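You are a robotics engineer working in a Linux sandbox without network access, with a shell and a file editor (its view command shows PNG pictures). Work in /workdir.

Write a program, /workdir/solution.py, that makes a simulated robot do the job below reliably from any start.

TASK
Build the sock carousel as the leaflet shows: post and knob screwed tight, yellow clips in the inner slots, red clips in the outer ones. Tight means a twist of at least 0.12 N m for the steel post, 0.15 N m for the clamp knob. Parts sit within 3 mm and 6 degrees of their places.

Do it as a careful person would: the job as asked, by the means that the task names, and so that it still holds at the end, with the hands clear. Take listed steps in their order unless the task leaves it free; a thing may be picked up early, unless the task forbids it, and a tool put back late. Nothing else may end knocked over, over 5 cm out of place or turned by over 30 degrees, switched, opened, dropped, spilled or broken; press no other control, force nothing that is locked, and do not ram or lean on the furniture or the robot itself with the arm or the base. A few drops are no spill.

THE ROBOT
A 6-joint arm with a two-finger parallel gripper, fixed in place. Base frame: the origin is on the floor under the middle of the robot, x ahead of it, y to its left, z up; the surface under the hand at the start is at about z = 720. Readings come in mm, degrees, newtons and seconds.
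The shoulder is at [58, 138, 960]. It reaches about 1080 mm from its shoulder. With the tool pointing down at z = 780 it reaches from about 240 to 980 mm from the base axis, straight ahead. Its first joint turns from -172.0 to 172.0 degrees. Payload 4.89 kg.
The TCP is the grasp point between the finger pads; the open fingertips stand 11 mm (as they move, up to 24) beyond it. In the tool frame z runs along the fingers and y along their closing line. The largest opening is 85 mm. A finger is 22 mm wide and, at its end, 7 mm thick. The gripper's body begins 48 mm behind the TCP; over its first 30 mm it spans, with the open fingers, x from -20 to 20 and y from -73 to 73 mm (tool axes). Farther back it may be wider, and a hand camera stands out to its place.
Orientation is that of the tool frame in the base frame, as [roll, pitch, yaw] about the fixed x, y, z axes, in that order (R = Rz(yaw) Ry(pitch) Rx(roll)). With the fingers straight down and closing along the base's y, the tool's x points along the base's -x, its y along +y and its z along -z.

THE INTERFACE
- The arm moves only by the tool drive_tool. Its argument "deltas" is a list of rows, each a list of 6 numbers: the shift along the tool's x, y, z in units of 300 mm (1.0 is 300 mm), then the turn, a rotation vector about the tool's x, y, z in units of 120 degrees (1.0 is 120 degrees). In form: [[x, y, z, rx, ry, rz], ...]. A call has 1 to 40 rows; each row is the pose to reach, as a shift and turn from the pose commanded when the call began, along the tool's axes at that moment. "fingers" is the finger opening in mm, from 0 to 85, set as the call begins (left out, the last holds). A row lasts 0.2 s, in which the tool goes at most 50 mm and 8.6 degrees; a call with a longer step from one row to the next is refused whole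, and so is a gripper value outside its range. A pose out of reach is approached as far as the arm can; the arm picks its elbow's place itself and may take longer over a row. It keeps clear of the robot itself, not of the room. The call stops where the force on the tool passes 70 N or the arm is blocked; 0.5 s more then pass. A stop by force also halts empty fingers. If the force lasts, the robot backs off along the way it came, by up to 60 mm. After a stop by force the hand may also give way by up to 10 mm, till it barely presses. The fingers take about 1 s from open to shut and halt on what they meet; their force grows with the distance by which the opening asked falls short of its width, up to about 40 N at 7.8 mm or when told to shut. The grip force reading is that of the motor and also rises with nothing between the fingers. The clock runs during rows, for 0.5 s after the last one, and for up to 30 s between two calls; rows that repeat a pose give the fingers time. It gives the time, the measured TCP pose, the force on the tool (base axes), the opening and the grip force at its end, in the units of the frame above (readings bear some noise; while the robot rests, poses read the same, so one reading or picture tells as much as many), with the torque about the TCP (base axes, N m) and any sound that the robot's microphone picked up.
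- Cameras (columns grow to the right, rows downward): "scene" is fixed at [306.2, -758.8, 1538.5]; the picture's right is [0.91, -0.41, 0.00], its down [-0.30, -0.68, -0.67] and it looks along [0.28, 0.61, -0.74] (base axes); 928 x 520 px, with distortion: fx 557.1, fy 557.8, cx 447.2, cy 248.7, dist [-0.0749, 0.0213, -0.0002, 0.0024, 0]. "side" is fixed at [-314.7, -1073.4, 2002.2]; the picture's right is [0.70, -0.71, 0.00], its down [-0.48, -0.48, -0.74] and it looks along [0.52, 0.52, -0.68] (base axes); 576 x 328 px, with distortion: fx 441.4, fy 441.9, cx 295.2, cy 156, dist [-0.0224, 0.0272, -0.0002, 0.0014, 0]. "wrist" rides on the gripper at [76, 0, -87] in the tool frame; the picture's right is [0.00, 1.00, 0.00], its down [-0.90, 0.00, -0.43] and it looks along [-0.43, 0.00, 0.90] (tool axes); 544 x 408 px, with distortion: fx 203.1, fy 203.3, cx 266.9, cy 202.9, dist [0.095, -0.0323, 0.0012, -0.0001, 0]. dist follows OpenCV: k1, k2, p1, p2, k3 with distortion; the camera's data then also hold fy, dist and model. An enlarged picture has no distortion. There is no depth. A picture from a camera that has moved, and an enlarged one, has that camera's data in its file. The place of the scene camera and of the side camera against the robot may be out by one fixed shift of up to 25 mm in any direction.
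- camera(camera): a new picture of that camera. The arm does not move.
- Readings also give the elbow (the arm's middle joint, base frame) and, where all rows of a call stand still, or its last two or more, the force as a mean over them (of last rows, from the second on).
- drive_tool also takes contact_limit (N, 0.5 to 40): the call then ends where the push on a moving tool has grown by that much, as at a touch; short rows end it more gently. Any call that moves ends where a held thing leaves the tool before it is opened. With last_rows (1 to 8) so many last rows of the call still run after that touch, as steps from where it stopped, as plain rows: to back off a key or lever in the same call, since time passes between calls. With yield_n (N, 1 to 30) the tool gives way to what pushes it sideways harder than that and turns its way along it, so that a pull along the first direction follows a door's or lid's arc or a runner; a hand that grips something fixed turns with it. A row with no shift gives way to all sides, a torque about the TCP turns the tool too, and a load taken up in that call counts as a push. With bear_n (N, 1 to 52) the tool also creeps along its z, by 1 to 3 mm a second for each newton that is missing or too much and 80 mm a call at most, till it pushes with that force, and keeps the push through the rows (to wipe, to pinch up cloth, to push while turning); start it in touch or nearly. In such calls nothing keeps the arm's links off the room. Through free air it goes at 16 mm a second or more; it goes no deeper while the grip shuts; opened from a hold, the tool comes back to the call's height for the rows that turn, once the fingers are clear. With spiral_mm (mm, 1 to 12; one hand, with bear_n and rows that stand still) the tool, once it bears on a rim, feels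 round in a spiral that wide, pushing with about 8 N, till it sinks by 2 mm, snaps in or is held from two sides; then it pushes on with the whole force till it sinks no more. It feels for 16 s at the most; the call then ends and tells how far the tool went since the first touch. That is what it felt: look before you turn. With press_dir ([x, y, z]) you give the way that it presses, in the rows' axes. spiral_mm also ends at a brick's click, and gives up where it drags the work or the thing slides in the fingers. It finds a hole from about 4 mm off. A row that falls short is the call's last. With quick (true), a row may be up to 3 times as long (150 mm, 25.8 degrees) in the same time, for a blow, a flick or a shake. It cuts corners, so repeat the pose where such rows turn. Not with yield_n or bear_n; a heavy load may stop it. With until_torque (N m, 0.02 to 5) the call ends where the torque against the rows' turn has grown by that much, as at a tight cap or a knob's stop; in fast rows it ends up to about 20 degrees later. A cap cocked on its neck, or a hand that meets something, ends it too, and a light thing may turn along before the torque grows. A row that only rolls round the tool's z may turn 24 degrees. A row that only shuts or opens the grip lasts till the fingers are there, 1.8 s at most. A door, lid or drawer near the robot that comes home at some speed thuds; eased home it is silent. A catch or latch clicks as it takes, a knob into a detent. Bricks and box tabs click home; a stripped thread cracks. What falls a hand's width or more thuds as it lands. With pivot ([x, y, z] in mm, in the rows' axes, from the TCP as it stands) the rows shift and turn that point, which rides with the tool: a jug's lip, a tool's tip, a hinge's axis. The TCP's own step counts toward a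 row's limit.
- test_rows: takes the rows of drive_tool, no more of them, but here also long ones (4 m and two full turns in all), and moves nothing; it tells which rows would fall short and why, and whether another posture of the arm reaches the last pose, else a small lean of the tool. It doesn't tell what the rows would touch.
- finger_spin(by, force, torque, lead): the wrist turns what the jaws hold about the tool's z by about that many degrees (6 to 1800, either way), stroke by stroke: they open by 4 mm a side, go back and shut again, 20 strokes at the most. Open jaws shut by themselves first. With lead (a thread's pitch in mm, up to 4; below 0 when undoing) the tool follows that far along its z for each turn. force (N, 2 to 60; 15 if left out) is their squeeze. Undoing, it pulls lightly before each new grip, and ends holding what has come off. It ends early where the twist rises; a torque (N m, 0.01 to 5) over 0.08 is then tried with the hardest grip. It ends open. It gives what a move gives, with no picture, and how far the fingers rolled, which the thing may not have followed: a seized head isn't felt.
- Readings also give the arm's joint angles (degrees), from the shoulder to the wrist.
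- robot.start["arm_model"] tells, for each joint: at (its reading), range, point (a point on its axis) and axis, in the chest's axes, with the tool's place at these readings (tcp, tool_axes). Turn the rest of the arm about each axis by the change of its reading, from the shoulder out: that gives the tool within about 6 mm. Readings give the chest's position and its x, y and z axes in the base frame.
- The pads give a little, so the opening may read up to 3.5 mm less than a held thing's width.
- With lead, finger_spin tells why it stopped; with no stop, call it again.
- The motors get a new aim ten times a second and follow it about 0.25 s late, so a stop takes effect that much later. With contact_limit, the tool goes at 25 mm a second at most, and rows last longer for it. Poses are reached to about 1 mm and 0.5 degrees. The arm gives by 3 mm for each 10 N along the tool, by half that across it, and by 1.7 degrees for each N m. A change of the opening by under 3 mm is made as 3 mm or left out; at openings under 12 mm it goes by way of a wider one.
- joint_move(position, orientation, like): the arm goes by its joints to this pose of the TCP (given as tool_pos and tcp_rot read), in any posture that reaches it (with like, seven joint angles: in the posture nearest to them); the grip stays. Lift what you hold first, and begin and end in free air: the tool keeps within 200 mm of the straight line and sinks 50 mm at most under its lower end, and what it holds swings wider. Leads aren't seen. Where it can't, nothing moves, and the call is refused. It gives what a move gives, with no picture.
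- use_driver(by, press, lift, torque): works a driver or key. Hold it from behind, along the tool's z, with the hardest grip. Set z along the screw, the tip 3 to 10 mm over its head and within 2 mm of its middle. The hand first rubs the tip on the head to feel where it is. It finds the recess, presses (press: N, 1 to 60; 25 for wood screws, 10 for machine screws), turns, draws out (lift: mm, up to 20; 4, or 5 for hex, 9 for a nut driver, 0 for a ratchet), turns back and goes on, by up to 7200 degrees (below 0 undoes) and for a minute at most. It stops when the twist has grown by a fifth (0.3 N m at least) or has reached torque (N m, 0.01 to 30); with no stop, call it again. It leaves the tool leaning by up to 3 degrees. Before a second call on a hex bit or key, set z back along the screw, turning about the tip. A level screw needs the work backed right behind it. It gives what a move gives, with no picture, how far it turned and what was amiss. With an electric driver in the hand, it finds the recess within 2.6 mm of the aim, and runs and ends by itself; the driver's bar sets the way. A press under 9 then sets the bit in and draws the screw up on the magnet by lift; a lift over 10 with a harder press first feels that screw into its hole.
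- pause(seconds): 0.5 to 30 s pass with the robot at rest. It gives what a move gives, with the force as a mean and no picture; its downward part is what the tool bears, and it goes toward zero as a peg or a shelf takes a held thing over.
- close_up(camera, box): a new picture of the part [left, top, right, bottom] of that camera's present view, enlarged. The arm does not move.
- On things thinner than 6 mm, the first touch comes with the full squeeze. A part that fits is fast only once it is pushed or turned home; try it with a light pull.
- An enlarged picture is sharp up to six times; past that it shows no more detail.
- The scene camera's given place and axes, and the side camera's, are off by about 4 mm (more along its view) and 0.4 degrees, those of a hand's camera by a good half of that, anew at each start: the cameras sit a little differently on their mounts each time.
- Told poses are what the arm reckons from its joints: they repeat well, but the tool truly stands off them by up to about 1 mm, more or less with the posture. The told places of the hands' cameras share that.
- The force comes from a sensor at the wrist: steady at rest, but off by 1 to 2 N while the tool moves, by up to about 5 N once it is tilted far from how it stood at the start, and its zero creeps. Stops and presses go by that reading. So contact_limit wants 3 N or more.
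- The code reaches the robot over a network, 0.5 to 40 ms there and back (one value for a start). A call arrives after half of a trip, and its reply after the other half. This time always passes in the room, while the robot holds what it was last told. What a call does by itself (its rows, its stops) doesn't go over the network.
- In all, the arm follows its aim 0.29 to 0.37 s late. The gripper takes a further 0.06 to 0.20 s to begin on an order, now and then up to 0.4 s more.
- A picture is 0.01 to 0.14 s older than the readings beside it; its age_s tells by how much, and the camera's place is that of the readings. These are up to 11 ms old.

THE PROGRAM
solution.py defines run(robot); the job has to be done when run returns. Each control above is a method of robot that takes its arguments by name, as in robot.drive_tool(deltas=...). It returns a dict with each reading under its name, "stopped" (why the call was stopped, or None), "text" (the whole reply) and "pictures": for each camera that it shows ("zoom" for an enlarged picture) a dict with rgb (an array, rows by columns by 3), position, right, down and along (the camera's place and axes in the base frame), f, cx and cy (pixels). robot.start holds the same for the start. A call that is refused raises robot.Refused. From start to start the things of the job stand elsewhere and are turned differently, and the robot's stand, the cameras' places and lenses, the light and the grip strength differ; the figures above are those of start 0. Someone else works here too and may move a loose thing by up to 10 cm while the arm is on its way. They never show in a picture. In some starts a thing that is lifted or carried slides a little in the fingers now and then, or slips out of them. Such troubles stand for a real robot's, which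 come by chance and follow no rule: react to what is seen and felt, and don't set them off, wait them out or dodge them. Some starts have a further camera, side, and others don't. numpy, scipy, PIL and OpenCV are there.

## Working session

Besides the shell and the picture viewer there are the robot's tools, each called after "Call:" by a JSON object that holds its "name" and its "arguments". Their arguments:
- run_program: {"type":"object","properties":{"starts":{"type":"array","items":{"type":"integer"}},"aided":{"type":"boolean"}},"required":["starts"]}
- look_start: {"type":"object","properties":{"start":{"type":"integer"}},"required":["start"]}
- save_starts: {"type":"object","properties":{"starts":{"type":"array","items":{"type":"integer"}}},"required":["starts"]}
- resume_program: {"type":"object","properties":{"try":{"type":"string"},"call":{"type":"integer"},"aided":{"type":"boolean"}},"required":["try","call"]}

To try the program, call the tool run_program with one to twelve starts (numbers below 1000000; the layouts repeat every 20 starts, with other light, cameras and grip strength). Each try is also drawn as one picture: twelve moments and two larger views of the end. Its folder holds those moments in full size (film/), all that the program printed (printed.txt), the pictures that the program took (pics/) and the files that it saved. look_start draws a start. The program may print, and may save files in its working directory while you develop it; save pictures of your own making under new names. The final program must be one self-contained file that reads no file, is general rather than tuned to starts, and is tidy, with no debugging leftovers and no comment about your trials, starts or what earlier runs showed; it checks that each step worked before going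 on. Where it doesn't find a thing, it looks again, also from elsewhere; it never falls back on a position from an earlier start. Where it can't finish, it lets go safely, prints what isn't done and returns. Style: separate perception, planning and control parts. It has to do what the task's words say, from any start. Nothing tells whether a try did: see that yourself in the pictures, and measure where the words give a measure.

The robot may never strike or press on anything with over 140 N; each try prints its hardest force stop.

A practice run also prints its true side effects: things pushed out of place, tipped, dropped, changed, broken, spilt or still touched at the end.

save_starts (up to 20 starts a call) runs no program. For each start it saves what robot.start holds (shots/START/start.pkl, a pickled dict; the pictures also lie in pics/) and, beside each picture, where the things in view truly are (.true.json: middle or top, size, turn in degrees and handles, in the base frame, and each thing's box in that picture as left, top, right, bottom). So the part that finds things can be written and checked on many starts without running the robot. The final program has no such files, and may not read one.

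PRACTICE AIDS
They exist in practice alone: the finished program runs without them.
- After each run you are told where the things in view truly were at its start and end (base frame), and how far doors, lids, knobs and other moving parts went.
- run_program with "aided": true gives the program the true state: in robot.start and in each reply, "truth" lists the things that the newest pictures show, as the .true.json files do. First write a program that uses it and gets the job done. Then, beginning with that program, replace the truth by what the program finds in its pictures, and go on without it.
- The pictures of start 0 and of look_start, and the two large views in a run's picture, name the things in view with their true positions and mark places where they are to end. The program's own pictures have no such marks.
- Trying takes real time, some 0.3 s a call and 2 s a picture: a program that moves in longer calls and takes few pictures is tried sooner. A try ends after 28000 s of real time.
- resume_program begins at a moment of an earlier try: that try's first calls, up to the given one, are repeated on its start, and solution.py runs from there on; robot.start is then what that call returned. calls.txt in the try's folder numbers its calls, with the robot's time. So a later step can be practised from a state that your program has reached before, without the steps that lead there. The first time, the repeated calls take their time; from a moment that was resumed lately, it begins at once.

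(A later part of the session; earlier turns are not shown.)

View /tmp/v/a.png

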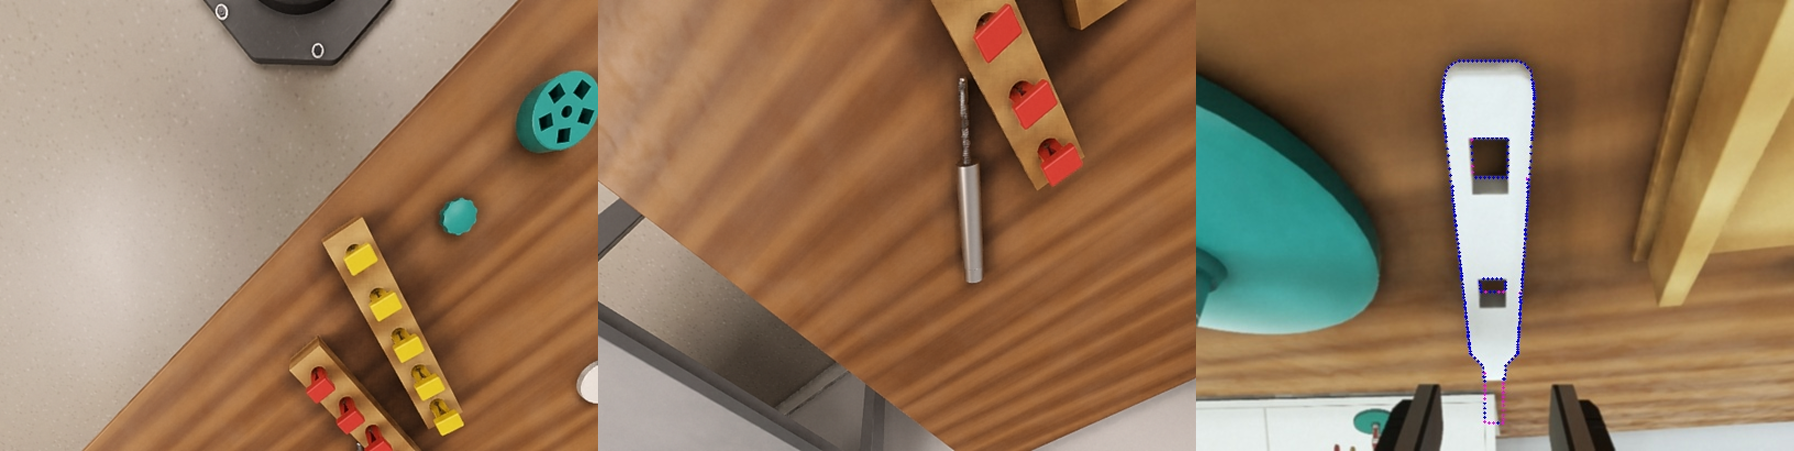

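```bash
cd /workdir && wc -l src/* && cat src/a_geometry.py src/b_parts.py
```

```text
  166 src/a_geometry.py
  141 src/b_parts.py
  356 src/c_perception.py
  433 src/d_planning.py
  178 src/e_control.py
  250 src/f_scout.py
  286 src/g_job.py
 1810 total
"""Builds the sock carousel: post, hub, five arms, cover, knob, yellow clips, red clips.

Parts: geometry and part models, perception, planning, control, and the job itself.
Lengths are in mm, angles in degrees, forces in N.
"""
import collections
import contextlib
import functools
import itertools

import cv2
import numpy as np
from scipy import ndimage
from scipy.spatial import ConvexHull, cKDTree
from scipy.spatial.transform import Rotation

# ======================================================================================
# Geometry
# ======================================================================================
X, Y, Z = np.eye(3)


def unit(v):
    return np.asarray(v, float) / max(np.linalg.norm(v), 1e-9)


def wrap(angle, period=360.0):
    return (angle + period / 2) % period - period / 2


def bearing(v):
    return float(np.degrees(np.arctan2(v[1], v[0])))


def heading(angle):
    return np.array([np.cos(np.radians(angle)), np.sin(np.radians(angle)), 0.0])


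def angle_between(a, b):
    return float(np.degrees(np.arccos(np.clip(unit(a) @ unit(b), -1, 1))))


def rotation(vector):
    return cv2.Rodrigues(np.radians(np.asarray(vector, float)))[0]


def rotation_vector(matrix):
    return Rotation.from_matrix(matrix).as_rotvec(degrees=True)


class Pose:
    """A rigid transform."""

    def __init__(self, p=(0, 0, 0), R=None):
        self.p = np.array(p, float)
        self.R = np.eye(3) if R is None else np.array(R, float)

    def __matmul__(self, other):
        return Pose(self.R @ other.p + self.p, self.R @ other.R)

    def __call__(self, points):
        return np.asarray(points, float) @ self.R.T + self.p

    def inv(self):
        return Pose(-self.R.T @ self.p, self.R.T)

    def shifted(self, shift):
        return Pose(self.p + shift, self.R)

    def turned(self, vector, about=None):
        """Turned by a rotation vector in the outer frame, about a point (its own origin by default)."""
        about, turn = self.p if about is None else np.asarray(about, float), rotation(vector)
        return Pose(about + turn @ (self.p - about), turn @ self.R)

    def towards(self, other, share):
        turn = rotation(share * rotation_vector(other.R @ self.R.T))
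        return Pose(self.p + share * (other.p - self.p), turn @ self.R)

    def apart(self, other):
        """Distance and angle to another pose."""
        return np.linalg.norm(other.p - self.p), np.linalg.norm(rotation_vector(other.R @ self.R.T))

    @property
    def yaw(self):
        return bearing(self.R[:, 0])

    @property
    def tilt(self):
        return angle_between(self.R[:, 2], Z)


def upright(p, yaw=0.0):
    return Pose(p, rotation(yaw * Z))


def twist(q):
    return Pose(q[:3], rotation(q[3:6]))


def axes_from(z, y):
    """Right-handed axes with the given z and a y as near as can be to the given one."""
    z = unit(z)
    x = unit(np.cross(y, z))
    return np.column_stack([x, np.cross(z, x), z])


def pointing_down(yaw):
    """Tool axes with the fingers down and the hand camera looking towards the bearing yaw."""
    return rotation(yaw * Z) @ np.diag([-1.0, 1.0, -1.0])


def circle(radius, count=32):
    a = np.linspace(0, 2 * np.pi, count, endpoint=False)
    return radius * np.column_stack([np.cos(a), np.sin(a)])


def rectangle(x0, x1, y0, y1):
    return np.array([[x0, y0], [x1, y0], [x1, y1], [x0, y1]], float)


def rounded(x0, x1, y0, y1, radius):
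    a = np.radians([[180], [270], [0], [90]] + np.linspace(0, 90, 4))
    corners = rectangle(x0 + radius, x1 - radius, y0 + radius, y1 - radius)
    return (corners[:, None] + radius * np.stack([np.cos(a), np.sin(a)], -1)).reshape(-1, 2)


def layers(*levels):
    """The corners of a convex solid, from pairs of an outline and its height."""
    return np.vstack([np.column_stack([outline, np.full(len(outline), z)]) for outline, z in levels])


def box(x0, x1, y0, y1, z0, z1):
    return layers((rectangle(x0, x1, y0, y1), z0), (rectangle(x0, x1, y0, y1), z1))


def lathe(*profile, count=32):
    return layers(*[(circle(radius, count), z) for radius, z in profile])


def ramp(values, low, high):
    """0 at low, 1 at high, linear between."""
    return np.clip((values - low) / (high - low), 0, 1)


def surface(solid, spacing):
    """Points spread over the faces of a convex solid."""
    points = [solid]
    for a, b, c in solid[ConvexHull(solid).simplices]:
        steps = int(2 * max(np.linalg.norm([b - a, c - a, c - b], axis=1)) / spacing) + 1
        u, v = np.mgrid[:steps + 1, :steps + 1].reshape(2, -1) / steps
        points.append((a + np.outer(u, b - a) + np.outer(v, c - a))[u + v < 1.0001])
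    points = np.vstack(points)
    return points[np.unique(np.round(points / spacing), axis=0, return_index=True)[1]]


def box_distance(points, boxes):
    """The least distance from any of the points to any box (rows of low and high corners); below 0 inside."""
    if not len(points):
        return np.inf
    beyond = np.maximum(boxes[:, None, 0] - points, points - boxes[:, None, 1])
    return float((np.linalg.norm(np.maximum(beyond, 0), axis=2) + np.minimum(beyond.max(2), 0)).min())


def segment_distance(points, a, b):
    share = np.clip((points - a) @ (b - a) / ((b - a) @ (b - a)), 0, 1)
    return np.linalg.norm(points - a - np.outer(share, b - a), axis=1)


# ======================================================================================
# Models of the parts, the things around them, and the hand
# ======================================================================================
TABLE_HEIGHT = 720.0
THREAD_LEAD = 1.25
POST_SEAT, HUB_SEAT, COVER_SEAT, KNOB_SEAT = 24.0, 144.0, 186.0, 196.0     # above the foot's underside
SHAFT_LENGTH, POST_LENGTH = 120.0, 184.0
IN_STAND, IN_RACK = Pose(5 * Z), Pose(70 * Z)                               # how the post and the clips are laid out
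INNER_SLOT, OUTER_SLOT = 67.0, 122.0                                        # along an arm, from its peg
POCKETS = [upright(18 * heading(72 * k) + 42 * Z, 72 * k) for k in range(5)]   # the arms' poses on the hub
CAROUSEL_RADIUS = 165.0
PALM = -47.0
HAND_CAMERA = Pose((76, 0, -87), axes_from((-0.4315, 0, 0.9021), (-0.9021, 0, -0.4315)))


def finger_tip(gap):
    """How far the fingertips stand beyond the TCP at this opening."""
    return np.sqrt(57.5 ** 2 - (gap / 2 - 5.7) ** 2) - 33


def finger_boxes(gap):
    half, tip = gap / 2, finger_tip(gap)
    right = np.array([[(-11, half, tip - 8), (11, half + 7.5, tip)],
                      [(-11, half, tip - 40), (11, half + 13.5, tip - 7)],
                      [(-14, half + 2, tip - 58), (14, half + 24, tip - 38)],
                      [(-19, half + 12, tip - 70), (19, half + 33, tip - 44)]])
    left = right.copy()
    left[:, :, 1] = -right[:, ::-1, 1]
    return np.vstack([right, left])


BODY_BOXES = np.array([[(-20, -66, -95), (20, 66, PALM - 1)],
                       [(-40, -40, -150), (40, 40, -72)],
                       [(-57, -20, -128), (-38, 20, -84)],
                       [(30, -20, -128), (104, 20, -76)]], float)


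class Shape:
    """A kind of thing: its colour, convex solids, the rims of its blind holes, and how it can rest.

    period is the turn about its own z that leaves it the same (0 for a round thing), trials the turns that
    look alike from afar; rests are rotation vectors from upright, the usual one first.
    """

    def __init__(self, name, colour, solids, rims=(), period=0, trials=(0,), rests=((0, 0, 0),), spacing=4.0):
        self.name, self.colour, self.solids, self.rims = name, colour, solids, rims
        self.period, self.trials, self.spacing, self.is_round = period, trials, spacing, period < 90
        self.corners = np.vstack(solids)
        self.centre = (self.corners.min(0) + self.corners.max(0)) / 2
        self.radius = np.linalg.norm(self.corners - self.centre, axis=1).max()
        self.rests = [self.resting(rotation(vector)) for vector in rests]

    def cloud(self):
        return np.vstack([surface(solid, self.spacing) for solid in self.solids])

    def resting(self, R):
        """Its pose with these axes when it lies on z = 0 with its middle over the origin."""
        middle = R @ self.centre
        return Pose((-middle[0], -middle[1], -(self.corners @ R[2]).min()), R)


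def slab(outline, z0, z1, edge):
    """A convex outline drawn out from z0 to z1, with chamfers of the given size."""
    low, high = outline.min(0), outline.max(0)
    inner = (low + high) / 2 + (outline - (low + high) / 2) * (1 - 2 * edge / (high - low))
    return layers((inner, z0), (outline, z0 + edge), (outline, z1 - edge), (inner, z1))


def arm_solids():
    def piece(*outline):
        return slab(np.array(outline, float), -10, 0, 0.4)

    end = rounded(130.65, 146, -12, 12, 5)[4:12]
    bar = np.array([(22, 5.65), (141, 5.65), (141, 12), (22, 12)])
    return [piece((-5, -6), (12, -6), (12, 6), (-5, 6)),
            piece((10, -6), (22, -12), (58.35, -12), (58.35, 12), (22, 12), (10, 6)),
            piece(*rectangle(75.65, 113.35, -12, 12)), piece((130.65, -12), *end, (130.65, 12)),
            piece(*bar), piece(*bar * (1, -1)),
            layers((rectangle(-5, 5, -5, 5), -9), (rectangle(-5, 5, -5, 5), -35), (rectangle(-4, 4, -4, 4), -36))]


def clip_shape(colour):
    head = slab(rounded(-12.9, 12.9, -8.9, 8.9, 2), 0, 12, 1.35)
    body = layers((rectangle(-8, 8, -5, 5), 1), (rectangle(-8, 8, -5, 5), -54), (rectangle(-4, 4, -5, 5), -64))
    shape = Shape(colour + " clip", colour, [head, body], period=180, trials=(0, 45, 90, 135),
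                  rests=[(86.5, 0, 0), (0, 85, 0)])
    shape.rests.insert(0, IN_RACK)
    return shape


ON_SIDE, OVER = (90, 0, 0), (180, 0, 0)
FOOT = Shape("foot", "teal", [lathe((72, 0), (72, 11), (70, 13), count=64), lathe((15, 12), (14, 24))])
POST = Shape("post", "steel", [lathe((11, 0), (11, SHAFT_LENGTH), count=24),
                               lathe((4, SHAFT_LENGTH), (4, POST_LENGTH - 1), (3, POST_LENGTH), count=16)],
             rests=[(0, 0, 0), ON_SIDE])
POST_TOP = Shape("post's top", "white", [lathe((11, SHAFT_LENGTH - 0.5), (11, SHAFT_LENGTH), count=24),
                                         POST.solids[1]])
POST_LYING = Shape("post", "white", POST.solids)
HUB = Shape("hub", "teal", [slab(circle(29, 48), 0, 32, 1)],
            [pocket(layers((rectangle(-5.35, 5.35, -5.35, 5.35), -10))) for pocket in POCKETS]
            + [layers((circle(4.55, 12), 32))], period=72, trials=(0, 18, 36, 54), rests=[(0, 0, 0), OVER, ON_SIDE])
ARM = Shape("arm", "white", arm_solids(), period=360, trials=(0, 180),
            rests=[(0, 10.4, 0), OVER, ON_SIDE, (-90, 0, 0)])
COVER = Shape("cover", "white", [slab(circle(28, 48), 0, 10, 1)], [layers((circle(4.55, 12), 10))])
KNOB = Shape("knob", "teal", [lathe((15.6, 4), (15.6, 17.5), (11, 20.5), (4, 22)), lathe((10, 0), (10, 4))]
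             + [lathe((3.7, 3.5), (3.7, 17.2), count=10) + 13.5 * heading(36 * k) for k in range(10)],
             period=36, trials=(0, 18), rests=[(0, 0, 0), OVER, ON_SIDE])
YELLOW_CLIP, RED_CLIP = clip_shape("yellow"), clip_shape("red")
TRAY = Shape("tray", "wood", [box(-135, 135, -57, 57, 0, 4), box(-135, 135, 53, 61, 0, 30),
                              box(-135, 135, -61, -53, 0, 30)], period=180)
RACK = Shape("rack", "wood", [box(-125, 125, -22.5, 22.5, 0, 32)], period=180, spacing=6)
STAND = Shape("stand", "wood", [box(-35, 35, -35, 35, 0, 28)], period=90, spacing=6)
LEAFLET = Shape("leaflet", "white", [layers((rectangle(0, 195, -215, 215), 0), (rectangle(144, 150, -215, 215), 272))],
                spacing=10)
LEAFLET_SHADE = Shape("ground behind the leaflet", "white", [layers((rectangle(0, 1, -215, 215), 0),
                                                                    (rectangle(700, 701, -480, 480), 1))])
PARTS = {POST: 1, HUB: 1, ARM: 5, COVER: 1, KNOB: 1, YELLOW_CLIP: 5, RED_CLIP: 5}      # in the leaflet's order
CLIP_SLOTS = {YELLOW_CLIP: INNER_SLOT, RED_CLIP: OUTER_SLOT}
FIXTURES = {TRAY: 1, RACK: 2, STAND: 1}


class Thing:
    """One thing in the room, where it is believed to be."""

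    def __init__(self, shape, pose):
        self.shape, self.pose, self.fitted = shape, pose, False

    @property
    def middle(self):
        return self.pose(self.shape.centre)

    @property
    def top(self):
        return self.pose(self.shape.corners)[:, 2].max()

    @property
    def cloud(self):
        return self.pose(self.shape.cloud)
```

```bash
cd /workdir && cat src/c_perception.py
```

```text
# ======================================================================================
# Perception
# ======================================================================================
class Lens:
    """What is learnt about the hand camera: its colour cast and how it truly sits on its mount."""

    def __init__(self):
        self.correction, self.gain, self.table_tone = Pose(), np.ones(3, np.float32), 38.0

    def balance(self, views):
        pixels = np.vstack([view.smooth[::3, ::3].reshape(-1, 3) for view in views])
        pale = pixels[(pixels.min(1) > 0.72 * pixels.max(1)) & (abs(pixels.max(1) - 195) < 52)]
        if len(pale) > 200:
            self.gain = 1 / np.median(pale / pale.mean(1, keepdims=True), axis=0)
        hue, strength, value = cv2.cvtColor(pixels[None] * self.gain, cv2.COLOR_RGB2HSV)[0].T
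        brown = (abs(hue - 30) < 15) & (strength > 0.35) & (value > 60)
        if brown.any():
            self.table_tone = float(np.median((hue + 20 * strength)[brown]))
        for view in views:
            view.shares.clear()

    def share(self, rgb, colour):
        """How well each pixel goes with a colour, from 0 to 1."""
        hue, strength, value = cv2.split(cv2.cvtColor(rgb * self.gain, cv2.COLOR_RGB2HSV))
        hue, tone = np.where(hue > 300, hue - 360, hue), hue + 20 * strength - self.table_tone
        teal = ramp(abs(hue - 172), 55, 35) * ramp(strength, 0.15, 0.28) * ramp(value, 15, 30)
        brown = ramp(abs(hue - 32), 24, 18) * ramp(strength, 0.15, 0.25) * ramp(value, 20, 40)
        yellow = ramp(hue + 30 * strength, 62, 67) * ramp(hue, 36, 42) * ramp(hue, 85, 72) * ramp(value, 35, 55)
        return {"teal": lambda: teal,
                "white": lambda: ramp(strength, 0.36, 0.2) * ramp(value, 60, 100),
                "steel": lambda: (1 - teal) * ramp(value, 40, 60),
                "yellow": lambda: yellow * ramp(strength, 0.3, 0.4),
                "red": lambda: ramp(abs(hue - 1), 18, 12) * ramp(strength, 0.32, 0.45) * ramp(value, 35, 55),
                "wood": lambda: brown * ramp(tone, 3.5, 6.5) * ramp(strength, 0.28, 0.36) * (1 - yellow),
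                "table": lambda: brown * ramp(strength, 0.26, 0.36) * (1 - yellow)}[colour]()


class View:
    """One enlarged picture of the hand camera, with the hand as it stood."""

    def __init__(self, picture, lens, tool, gap):
        u, _, v = np.linalg.svd(np.column_stack([picture["right"], picture["down"], picture["along"]]))
        self.told, self.lens, self.tool, self.gap = Pose(picture["position"], u @ v), lens, tool, gap
        self.focus, self.centre = picture["f"], np.array([picture["cx"], picture["cy"]])
        self.smooth = cv2.GaussianBlur(np.asarray(picture["rgb"], np.float32), (0, 0), 0.8)
        self.size = np.array(self.smooth.shape[1::-1])
        self.shares, self.screen = {}, None

    @property
    def camera(self):
        return self.told @ self.lens.correction

    def share(self, colour):
        if colour not in self.shares:
            self.shares[colour] = self.lens.share(self.smooth, colour).astype(np.float32)
        return self.shares[colour]

    def project(self, points, camera=None):
        seen = (camera or self.camera).inv()(points)
        return seen[..., :2] / np.maximum(seen[..., 2:], 5.0) * self.focus + self.centre

    def shows(self, points, camera=None, border=4):
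        """Which points lie in the picture and not behind the fingers or what they hold."""
        pixels = self.project(points, camera)
        shown = ((pixels > border) & (pixels < self.size - border - 1)).all(1)
        if self.screen is not None:
            column, row = np.clip(np.round(pixels), 0, self.size - 1).astype(int).T
            shown &= self.screen[row, column] == 0
        eye = self.tool.inv()(self.camera.p)
        rays = self.tool.inv()(points) - eye + 1e-6
        boxes = np.vstack([finger_boxes(self.gap), BODY_BOXES[:1]]) + [[-1.0], [1.0]]
        crossings = (boxes[:, :, None] - eye) / rays
        enter, leave = crossings.min(1).max(2), crossings.max(1).min(2)
        return shown & ~((enter < leave) & (enter < 1) & (leave > 0)).any(0)

    def outlines(self, shape, pose, camera=None, above=-np.inf):
        """The mask of a thing in this picture, and the corners that bound each of its solids."""
        mask, loops = np.zeros(self.size[::-1], np.uint8), []
        for solid in shape.solids:
            points = np.maximum(pose(solid), (-np.inf, -np.inf, above))
            pixels = np.clip(self.project(points, camera), -5000, 5000)
            order = cv2.convexHull(pixels.astype(np.float32), returnPoints=False)[:, 0]
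            cv2.fillConvexPoly(mask, np.round(pixels[order] * 16).astype(np.int32), 1, shift=4)
            loops.append(points[order])
        return mask, loops

    def screen_off(self, shape, pose, above=-np.inf):
        """Leaves out the pixels that a nearer thing covers, or its part above a height."""
        mask = cv2.dilate(self.outlines(shape, pose, above=above)[0], np.ones((7, 7), np.uint8))
        self.screen = mask if self.screen is None else self.screen | mask

    def sample(self, image, pixels):
        pixels = pixels.astype(np.float32)
        return cv2.remap(image, pixels[..., 0], pixels[..., 1], cv2.INTER_LINEAR, borderMode=cv2.BORDER_REPLICATE)


class Edges:
    """Points on a thing's outline and rims in one view, and how far off the picture's edges lie from them."""

    def __init__(self, view, camera, shape, pose, reach, floor):
        self.camera = camera
        mask, loops = view.outlines(shape, pose, camera)
        facing = unit(camera.p - pose(shape.centre)) @ pose.R[:, 2] > 0.3
        rims = [pose(rim) for rim in shape.rims] if facing else []
        spots = [self.spread(view, loop, number >= len(loops)) for number, loop in enumerate(loops + rims)]
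        points, normals, on_rim = (np.concatenate(column) for column in zip(*spots))
        pixels = view.project(points, camera)
        column, row = np.clip(np.round(pixels + 2.2 * normals), 0, view.size - 1).astype(int).T
        keep = (on_rim | (mask[row, column] == 0)) & view.shows(points, camera) & (points[:, 2] > floor)
        self.points, self.pixels, self.normals, self.on_rim = points[keep], pixels[keep], normals[keep], on_rim[keep]
        self.offset = self.weight = self.inside = self.blended = np.zeros(0)
        if keep.any():
            self.search(view, shape.colour, reach)
        seen = camera.inv()(self.points)
        across = np.column_stack([self.normals, -(self.normals * seen[:, :2]).sum(1) / seen[:, 2]])
        self.pull = (across * view.focus / seen[:, 2:]) @ camera.R.T

    def spread(self, view, loop, is_rim):
        """Evenly spaced points round a loop, with normals that point away from the material."""
        pixels = np.clip(view.project(loop, self.camera), -5000, 5000)
        sides = np.roll(pixels, -1, 0) - pixels
        lengths = np.linalg.norm(sides, axis=1) + 1e-9
        marks = np.arange(1.0, lengths.sum(), max(4.0, lengths.sum() / 200))
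        side = np.searchsorted(np.cumsum(lengths), marks)
        share = 1 - (np.cumsum(lengths)[side] - marks) / lengths[side]
        normals = (sides[:, ::-1] * (1, -1) / lengths[:, None])[side]
        normals *= np.sign((normals * (pixels[side] - pixels.mean(0))).sum(1, keepdims=True)) * (-1 if is_rim else 1)
        return loop[side] + share[:, None] * (np.roll(loop, -1, 0) - loop)[side], normals, np.full(len(side), is_rim)

    def search(self, view, colour, reach):
        step = 0.5 if reach < 8 else 1.0
        one, count = int(1 / step), int((reach + 2.5) / step)
        along = np.arange(-count, count + 1) * step
        line = self.pixels[:, None] + along[:, None] * self.normals[:, None]
        rgb, share = view.sample(view.smooth, line), view.sample(view.share(colour), line)
        drop = np.roll(rgb, one, 1) - np.roll(rgb, -one, 1)
        slope = np.where(self.on_rim[:, None], np.maximum(drop.sum(2), 0) / 1.7, np.linalg.norm(drop, axis=2))
        inside, outside = np.roll(share, 2 * one, 1), np.roll(share, -2 * one, 1) * ~self.on_rim[:, None]
        before, after = np.roll(slope, 1, 1), np.roll(slope, -1, 1)
        score = ramp(slope, 3, 22) * inside * (1 - 0.75 * outside) * (slope >= before) * (slope >= after)
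        best = np.argmax(score * np.exp(-0.5 * (along / reach) ** 2) * (abs(along) <= reach), axis=1)
        at = np.arange(len(best)), best
        bend = np.minimum(before[at] - 2 * slope[at] + after[at], -1e-6)
        self.offset = along[best] + step * np.clip(0.5 * (before[at] - after[at]) / bend, -1, 1)
        self.weight = score[at] * (abs(along[best]) <= reach)
        self.inside, self.blended = inside[:, count], (inside * outside)[:, count]

    def motion(self, frame):
        """How the points move along their normals, per mm and degree of a shift and turn in a frame."""
        lever = np.radians(np.cross(self.points - frame.p, self.pull))
        return np.hstack([self.pull @ frame.R, lever @ frame.R])

    @property
    def matched(self):
        return (self.weight > 0.15) & (abs(self.offset) < 1.5)


class Fit(Thing):
    """The pose that best lays a shape's edges onto those of some views.

    slack says how far the guess may be off (three shifts, three turns) in the anchor's frame, reach how far
    edges are looked for; what lies below floor is hidden. support is the share of the outline that was found, seen the length of it in view.
    """
    MOUNT_SLACK = np.array([2.0, 2.0, 2.5, 0.25, 0.25, 0.25])
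    ARM_SLACK = 0.3

    def __init__(self, shape, guess, views, slack, anchor=None, reach=6.0, floor=-np.inf, calibrate=False):
        super().__init__(shape, guess)
        self.views, self.floor, self.anchor = views, floor, anchor or level_frame(shape, guess)
        self.mount, self.cameras = Pose(), [view.camera for view in views]
        loose = np.repeat([self.ARM_SLACK] * (len(views) - 1) + [self.ARM_SLACK if calibrate else 0.0], 3)
        self.slack = np.maximum(np.concatenate([slack, self.MOUNT_SLACK * calibrate, loose]), 1e-3)
        self.moved = np.zeros(len(self.slack))
        for span in np.geomspace(max(reach, 1.0), 0.5, 5 + int(reach > 4) + int(reach > 10)):
            self.improve(self.edges(span))
        self.found = self.edges(0.5)
        self.seen = sum(len(edges.offset) for edges in self.found)
        matched = sum(edges.matched.sum() for edges in self.found)
        unclear = sum((edges.blended * ~edges.matched).sum() for edges in self.found)
        self.support = matched / (self.seen - 0.6 * unclear + 3)

    def edges(self, span):
        return [Edges(view, camera, self.shape, self.pose,
                      np.clip(span * view.focus / np.linalg.norm(self.middle - camera.p), 2.5, 50), self.floor)
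                for view, camera in zip(self.views, self.cameras)]

    def improve(self, found):
        rows = []
        for number, edges in enumerate(found):
            block = np.zeros((len(edges.offset), len(self.slack)))
            block[:, :6], block[:, 6:12] = edges.motion(self.anchor), -edges.motion(edges.camera)
            block[:, 12 + 3 * number:15 + 3 * number] = block[:, 6:9]
            rows.append(block)
        rows = np.vstack(rows)
        offset, trust = (np.concatenate([getattr(edges, key) for edges in found]) for key in ("offset", "weight"))
        if trust.sum() < 2:
            return
        step, widest = np.zeros(len(self.slack)), max(np.percentile(abs(offset[trust > 0]), 80), 1.0)
        for scale in np.geomspace(1.5 * widest, max(widest / 3, 0.9), 4):
            weight = trust / (1 + ((offset - rows @ step) / scale) ** 2) ** 2 / (1 + 0.5 * scale) ** 2
            step = np.linalg.solve(rows.T @ (rows * weight[:, None]) + np.diag(self.slack ** -2),
                                   rows.T @ (weight * offset) - self.moved / self.slack ** 2)
        self.moved += step
        self.pose = self.anchor @ twist(step) @ self.anchor.inv() @ self.pose
        self.anchor = self.anchor.shifted(self.anchor.R @ step[:3])
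        self.mount = self.mount @ twist(step[6:12])
        self.cameras = [camera @ twist(step[6:12]) @ Pose(shift)
                        for camera, shift in zip(self.cameras, step[12:].reshape(-1, 3))]


def best_fit(fits):
    return max(fits, key=lambda fit: fit.support, default=None)


def level_frame(shape, pose):
    """A level frame in the middle of a thing, with x under the thing's own x."""
    return upright(pose(shape.centre), pose.yaw)


class Plan:
    """The views of a survey, laid onto level planes and seen from straight above."""
    CELL = 2.5

    def __init__(self, views, level, middle, radius):
        self.views, self.level, self.maps = views, level, {}
        steps = np.arange(-radius, radius, self.CELL)
        self.grid = np.stack(np.meshgrid(middle[0] + steps, middle[1] + steps), -1)

    def map(self, colour, height):
        """The colour's share on a plane, from the view that looks most steeply; NaN where none shows it."""
        height = 10 * round(height / 10)
        if (colour, height) not in self.maps:
            points = np.dstack([self.grid, np.full(self.grid.shape[:2], self.level + height)])
            result, steepest = np.full(points.shape[:2], np.nan, np.float32), np.zeros(points.shape[:2])
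            for view in self.views:
                pixels, rays = view.project(points), view.camera.p - points
                steep = rays[..., 2] / np.linalg.norm(rays, axis=2)
                better = ((pixels > 1) & (pixels < view.size - 2)).all(2) & (steep > steepest)
                better[better] = view.shows(points[better], border=1)
                result[better], steepest[better] = view.sample(view.share(colour), pixels)[better], steep[better]
            self.maps[colour, height] = result
        return self.maps[colour, height]

    def stencil(self, shape, pose):
        """A filter that answers 1 to the shape's plan on an empty ground."""
        half = int(shape.radius / self.CELL) + 7
        inner = np.zeros((2 * half + 1, 2 * half + 1), np.uint8)
        for solid in shape.solids:
            hull = cv2.convexHull((pose(solid)[:, :2] / self.CELL + half).astype(np.float32))
            cv2.fillConvexPoly(inner, np.round(hull * 16).astype(np.int32), 1, shift=4)
        away = ndimage.distance_transform_edt(~ndimage.binary_fill_holes(inner)) * self.CELL
        ring = (away > 5) & (away < 15)
        return (inner / inner.sum() - ring / ring.sum()).astype(np.float32)

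    def spots(self, shape, rest, allowed, count, least=0.25):
        """The likeliest poses of a shape that rests in a given way."""
        heights = rest(shape.corners)[:, 2]
        shares = np.nan_to_num(self.map(shape.colour, 0.85 * heights.max()))
        standing = shape.is_round and abs(rest.R[2, 2]) > 0.99
        yaws = [0] if standing else np.arange(0, 180, np.clip(700 / shape.radius, 5, 20))
        scores = np.stack([cv2.filter2D(shares, -1, self.stencil(shape, upright((0, 0, 0), yaw) @ rest),
                                        borderType=cv2.BORDER_CONSTANT) for yaw in yaws])
        score = scores.max(0) * allowed
        apart = int(max(11, 0.5 * shape.radius / self.CELL))
        peaks = np.argwhere((score == ndimage.maximum_filter(score, apart)) & (score > least))
        peaks = sorted(map(tuple, peaks), key=lambda peak: -score[peak])[:count]
        return [upright((*self.grid[peak], self.level), yaws[scores[(slice(None), *peak)].argmax()]) for peak in peaks]

    def table(self):
        """The outline of the table top, as far as it is seen."""
        brown = ndimage.binary_opening(self.map("table", 0) > 0.5, iterations=6)
        labels, count = ndimage.label(brown)
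        if not count:
            return None
        points = self.grid[labels == np.bincount(labels[brown]).argmax()]
        return cv2.convexHull(points.astype(np.float32))[:, 0]

    def within(self, outline, margin):
        mask = np.zeros(self.grid.shape[:2], np.uint8)
        cv2.fillConvexPoly(mask, np.round((outline - self.grid[0, 0]) / self.CELL).astype(np.int32), 1)
        return (ndimage.distance_transform_edt(mask) - ndimage.distance_transform_edt(1 - mask)) * self.CELL > -margin

    def covered(self, things):
        mask = np.zeros(self.grid.shape[:2], np.uint8)
        for thing in things:
            if thing.middle[2] < self.level + 100:
                corners = (thing.pose(thing.shape.corners)[:, :2] - self.grid[0, 0]) / self.CELL
                cv2.fillConvexPoly(mask, cv2.convexHull(np.round(corners).astype(np.int32)), 1)
        return mask > 0

    def leaflet(self, table):
        """The leaflet's pose, from the long straight edge on which it stands."""
        brown = self.map("table", 0) > 0.5
        sheet = ndimage.binary_opening(ndimage.binary_closing(self.map("white", 0) > 0.5, iterations=2), iterations=8)
        edge = self.grid[sheet & ndimage.binary_dilation(brown, iterations=2) & self.within(table, -25)]
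        best = 80, None
        for yaw in np.arange(-50, 50, 0.5):
            local = edge @ rotation(yaw * Z)[:2, :2]
            depth = densest(local[:, 0], 7)
            row = local[abs(local[:, 0] - depth) < 3.6, 1]
            row = row[abs(row - densest(row, 440)) < 221]
            if len(row) > best[0]:
                middle = depth * heading(yaw) + np.percentile(row, [1, 99]).mean() * heading(yaw + 90)
                best = len(row), upright(middle + self.level * Z, yaw)
        return best[1]


def densest(values, width):
    """The middle of the window that holds the most values."""
    values = np.sort(values)
    if not len(values):
        return 0.0
    return values[np.argmax(np.searchsorted(values, values + width) - np.arange(len(values)))] + width / 2


def views_of(views, shape, pose, count=2):
    """The views that show the most of a thing, the best one last."""
    def worth(view):
        ray = view.camera.p - pose(shape.centre)
        return view.shows(pose(shape.corners)).mean() ** 2 * unit(ray)[2] * view.focus / np.linalg.norm(ray)

    ranked = sorted(views, key=worth)[-count:]
    return [view for view in ranked if worth(view) >= 0.25 * worth(ranked[-1])]


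def fit_resting(shape, spot, rests, views, reach=10.0):
    """The best fit of a thing near a spot on the table, over the ways it may rest and be turned."""
    slack = (15, 15, 15, 2, 12, 15) if shape is ARM else (15, 15, 1, 0.5, 0.5, 15)
    lifts = (0, 18) if shape is ARM else (0,)
    fits = []
    for rest, lift in itertools.product(rests, lifts):
        for turn in shape.trials if rest.tilt < 15 else (0, 90, 180, 270) if shape.radius < 45 else (0, 180):
            guess = spot @ upright(lift * Z, turn) @ rest
            floor = spot.p[2] + 34 if rest is IN_RACK else -np.inf
            fits.append(Fit(shape, guess, views_of(views, shape, guess), slack, reach=reach, floor=floor))
    return best_fit(fits)


def detect(plan, shape, rests, allowed, count, known=(), least=0.45):
    """Up to count fits of different things of one shape, none of them where a known thing of that colour is."""
    taken = [thing for thing in known if thing.shape.colour == shape.colour]
    spots = [(spot, rests if shape is ARM else [rest]) for rest in (rests[:1] if shape is ARM else rests)
             for spot in plan.spots(shape, rest, allowed & ~plan.covered(taken), count + 3)]
    chosen = []
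    for fit in sorted((fit_resting(shape, *spot, plan.views) for spot in spots), key=lambda fit: -fit.support):
        if fit.support > least and not any(overlap(fit, other) for other in chosen + taken):
            chosen.append(fit)
    return chosen[:count]


def overlap(one, other):
    """Whether two sightings claim the same room."""
    apart = cKDTree(other.pose(other.shape.cloud)).query(one.pose(one.shape.cloud)[::3])[0]
    return (apart < 7).mean() > 0.35
```

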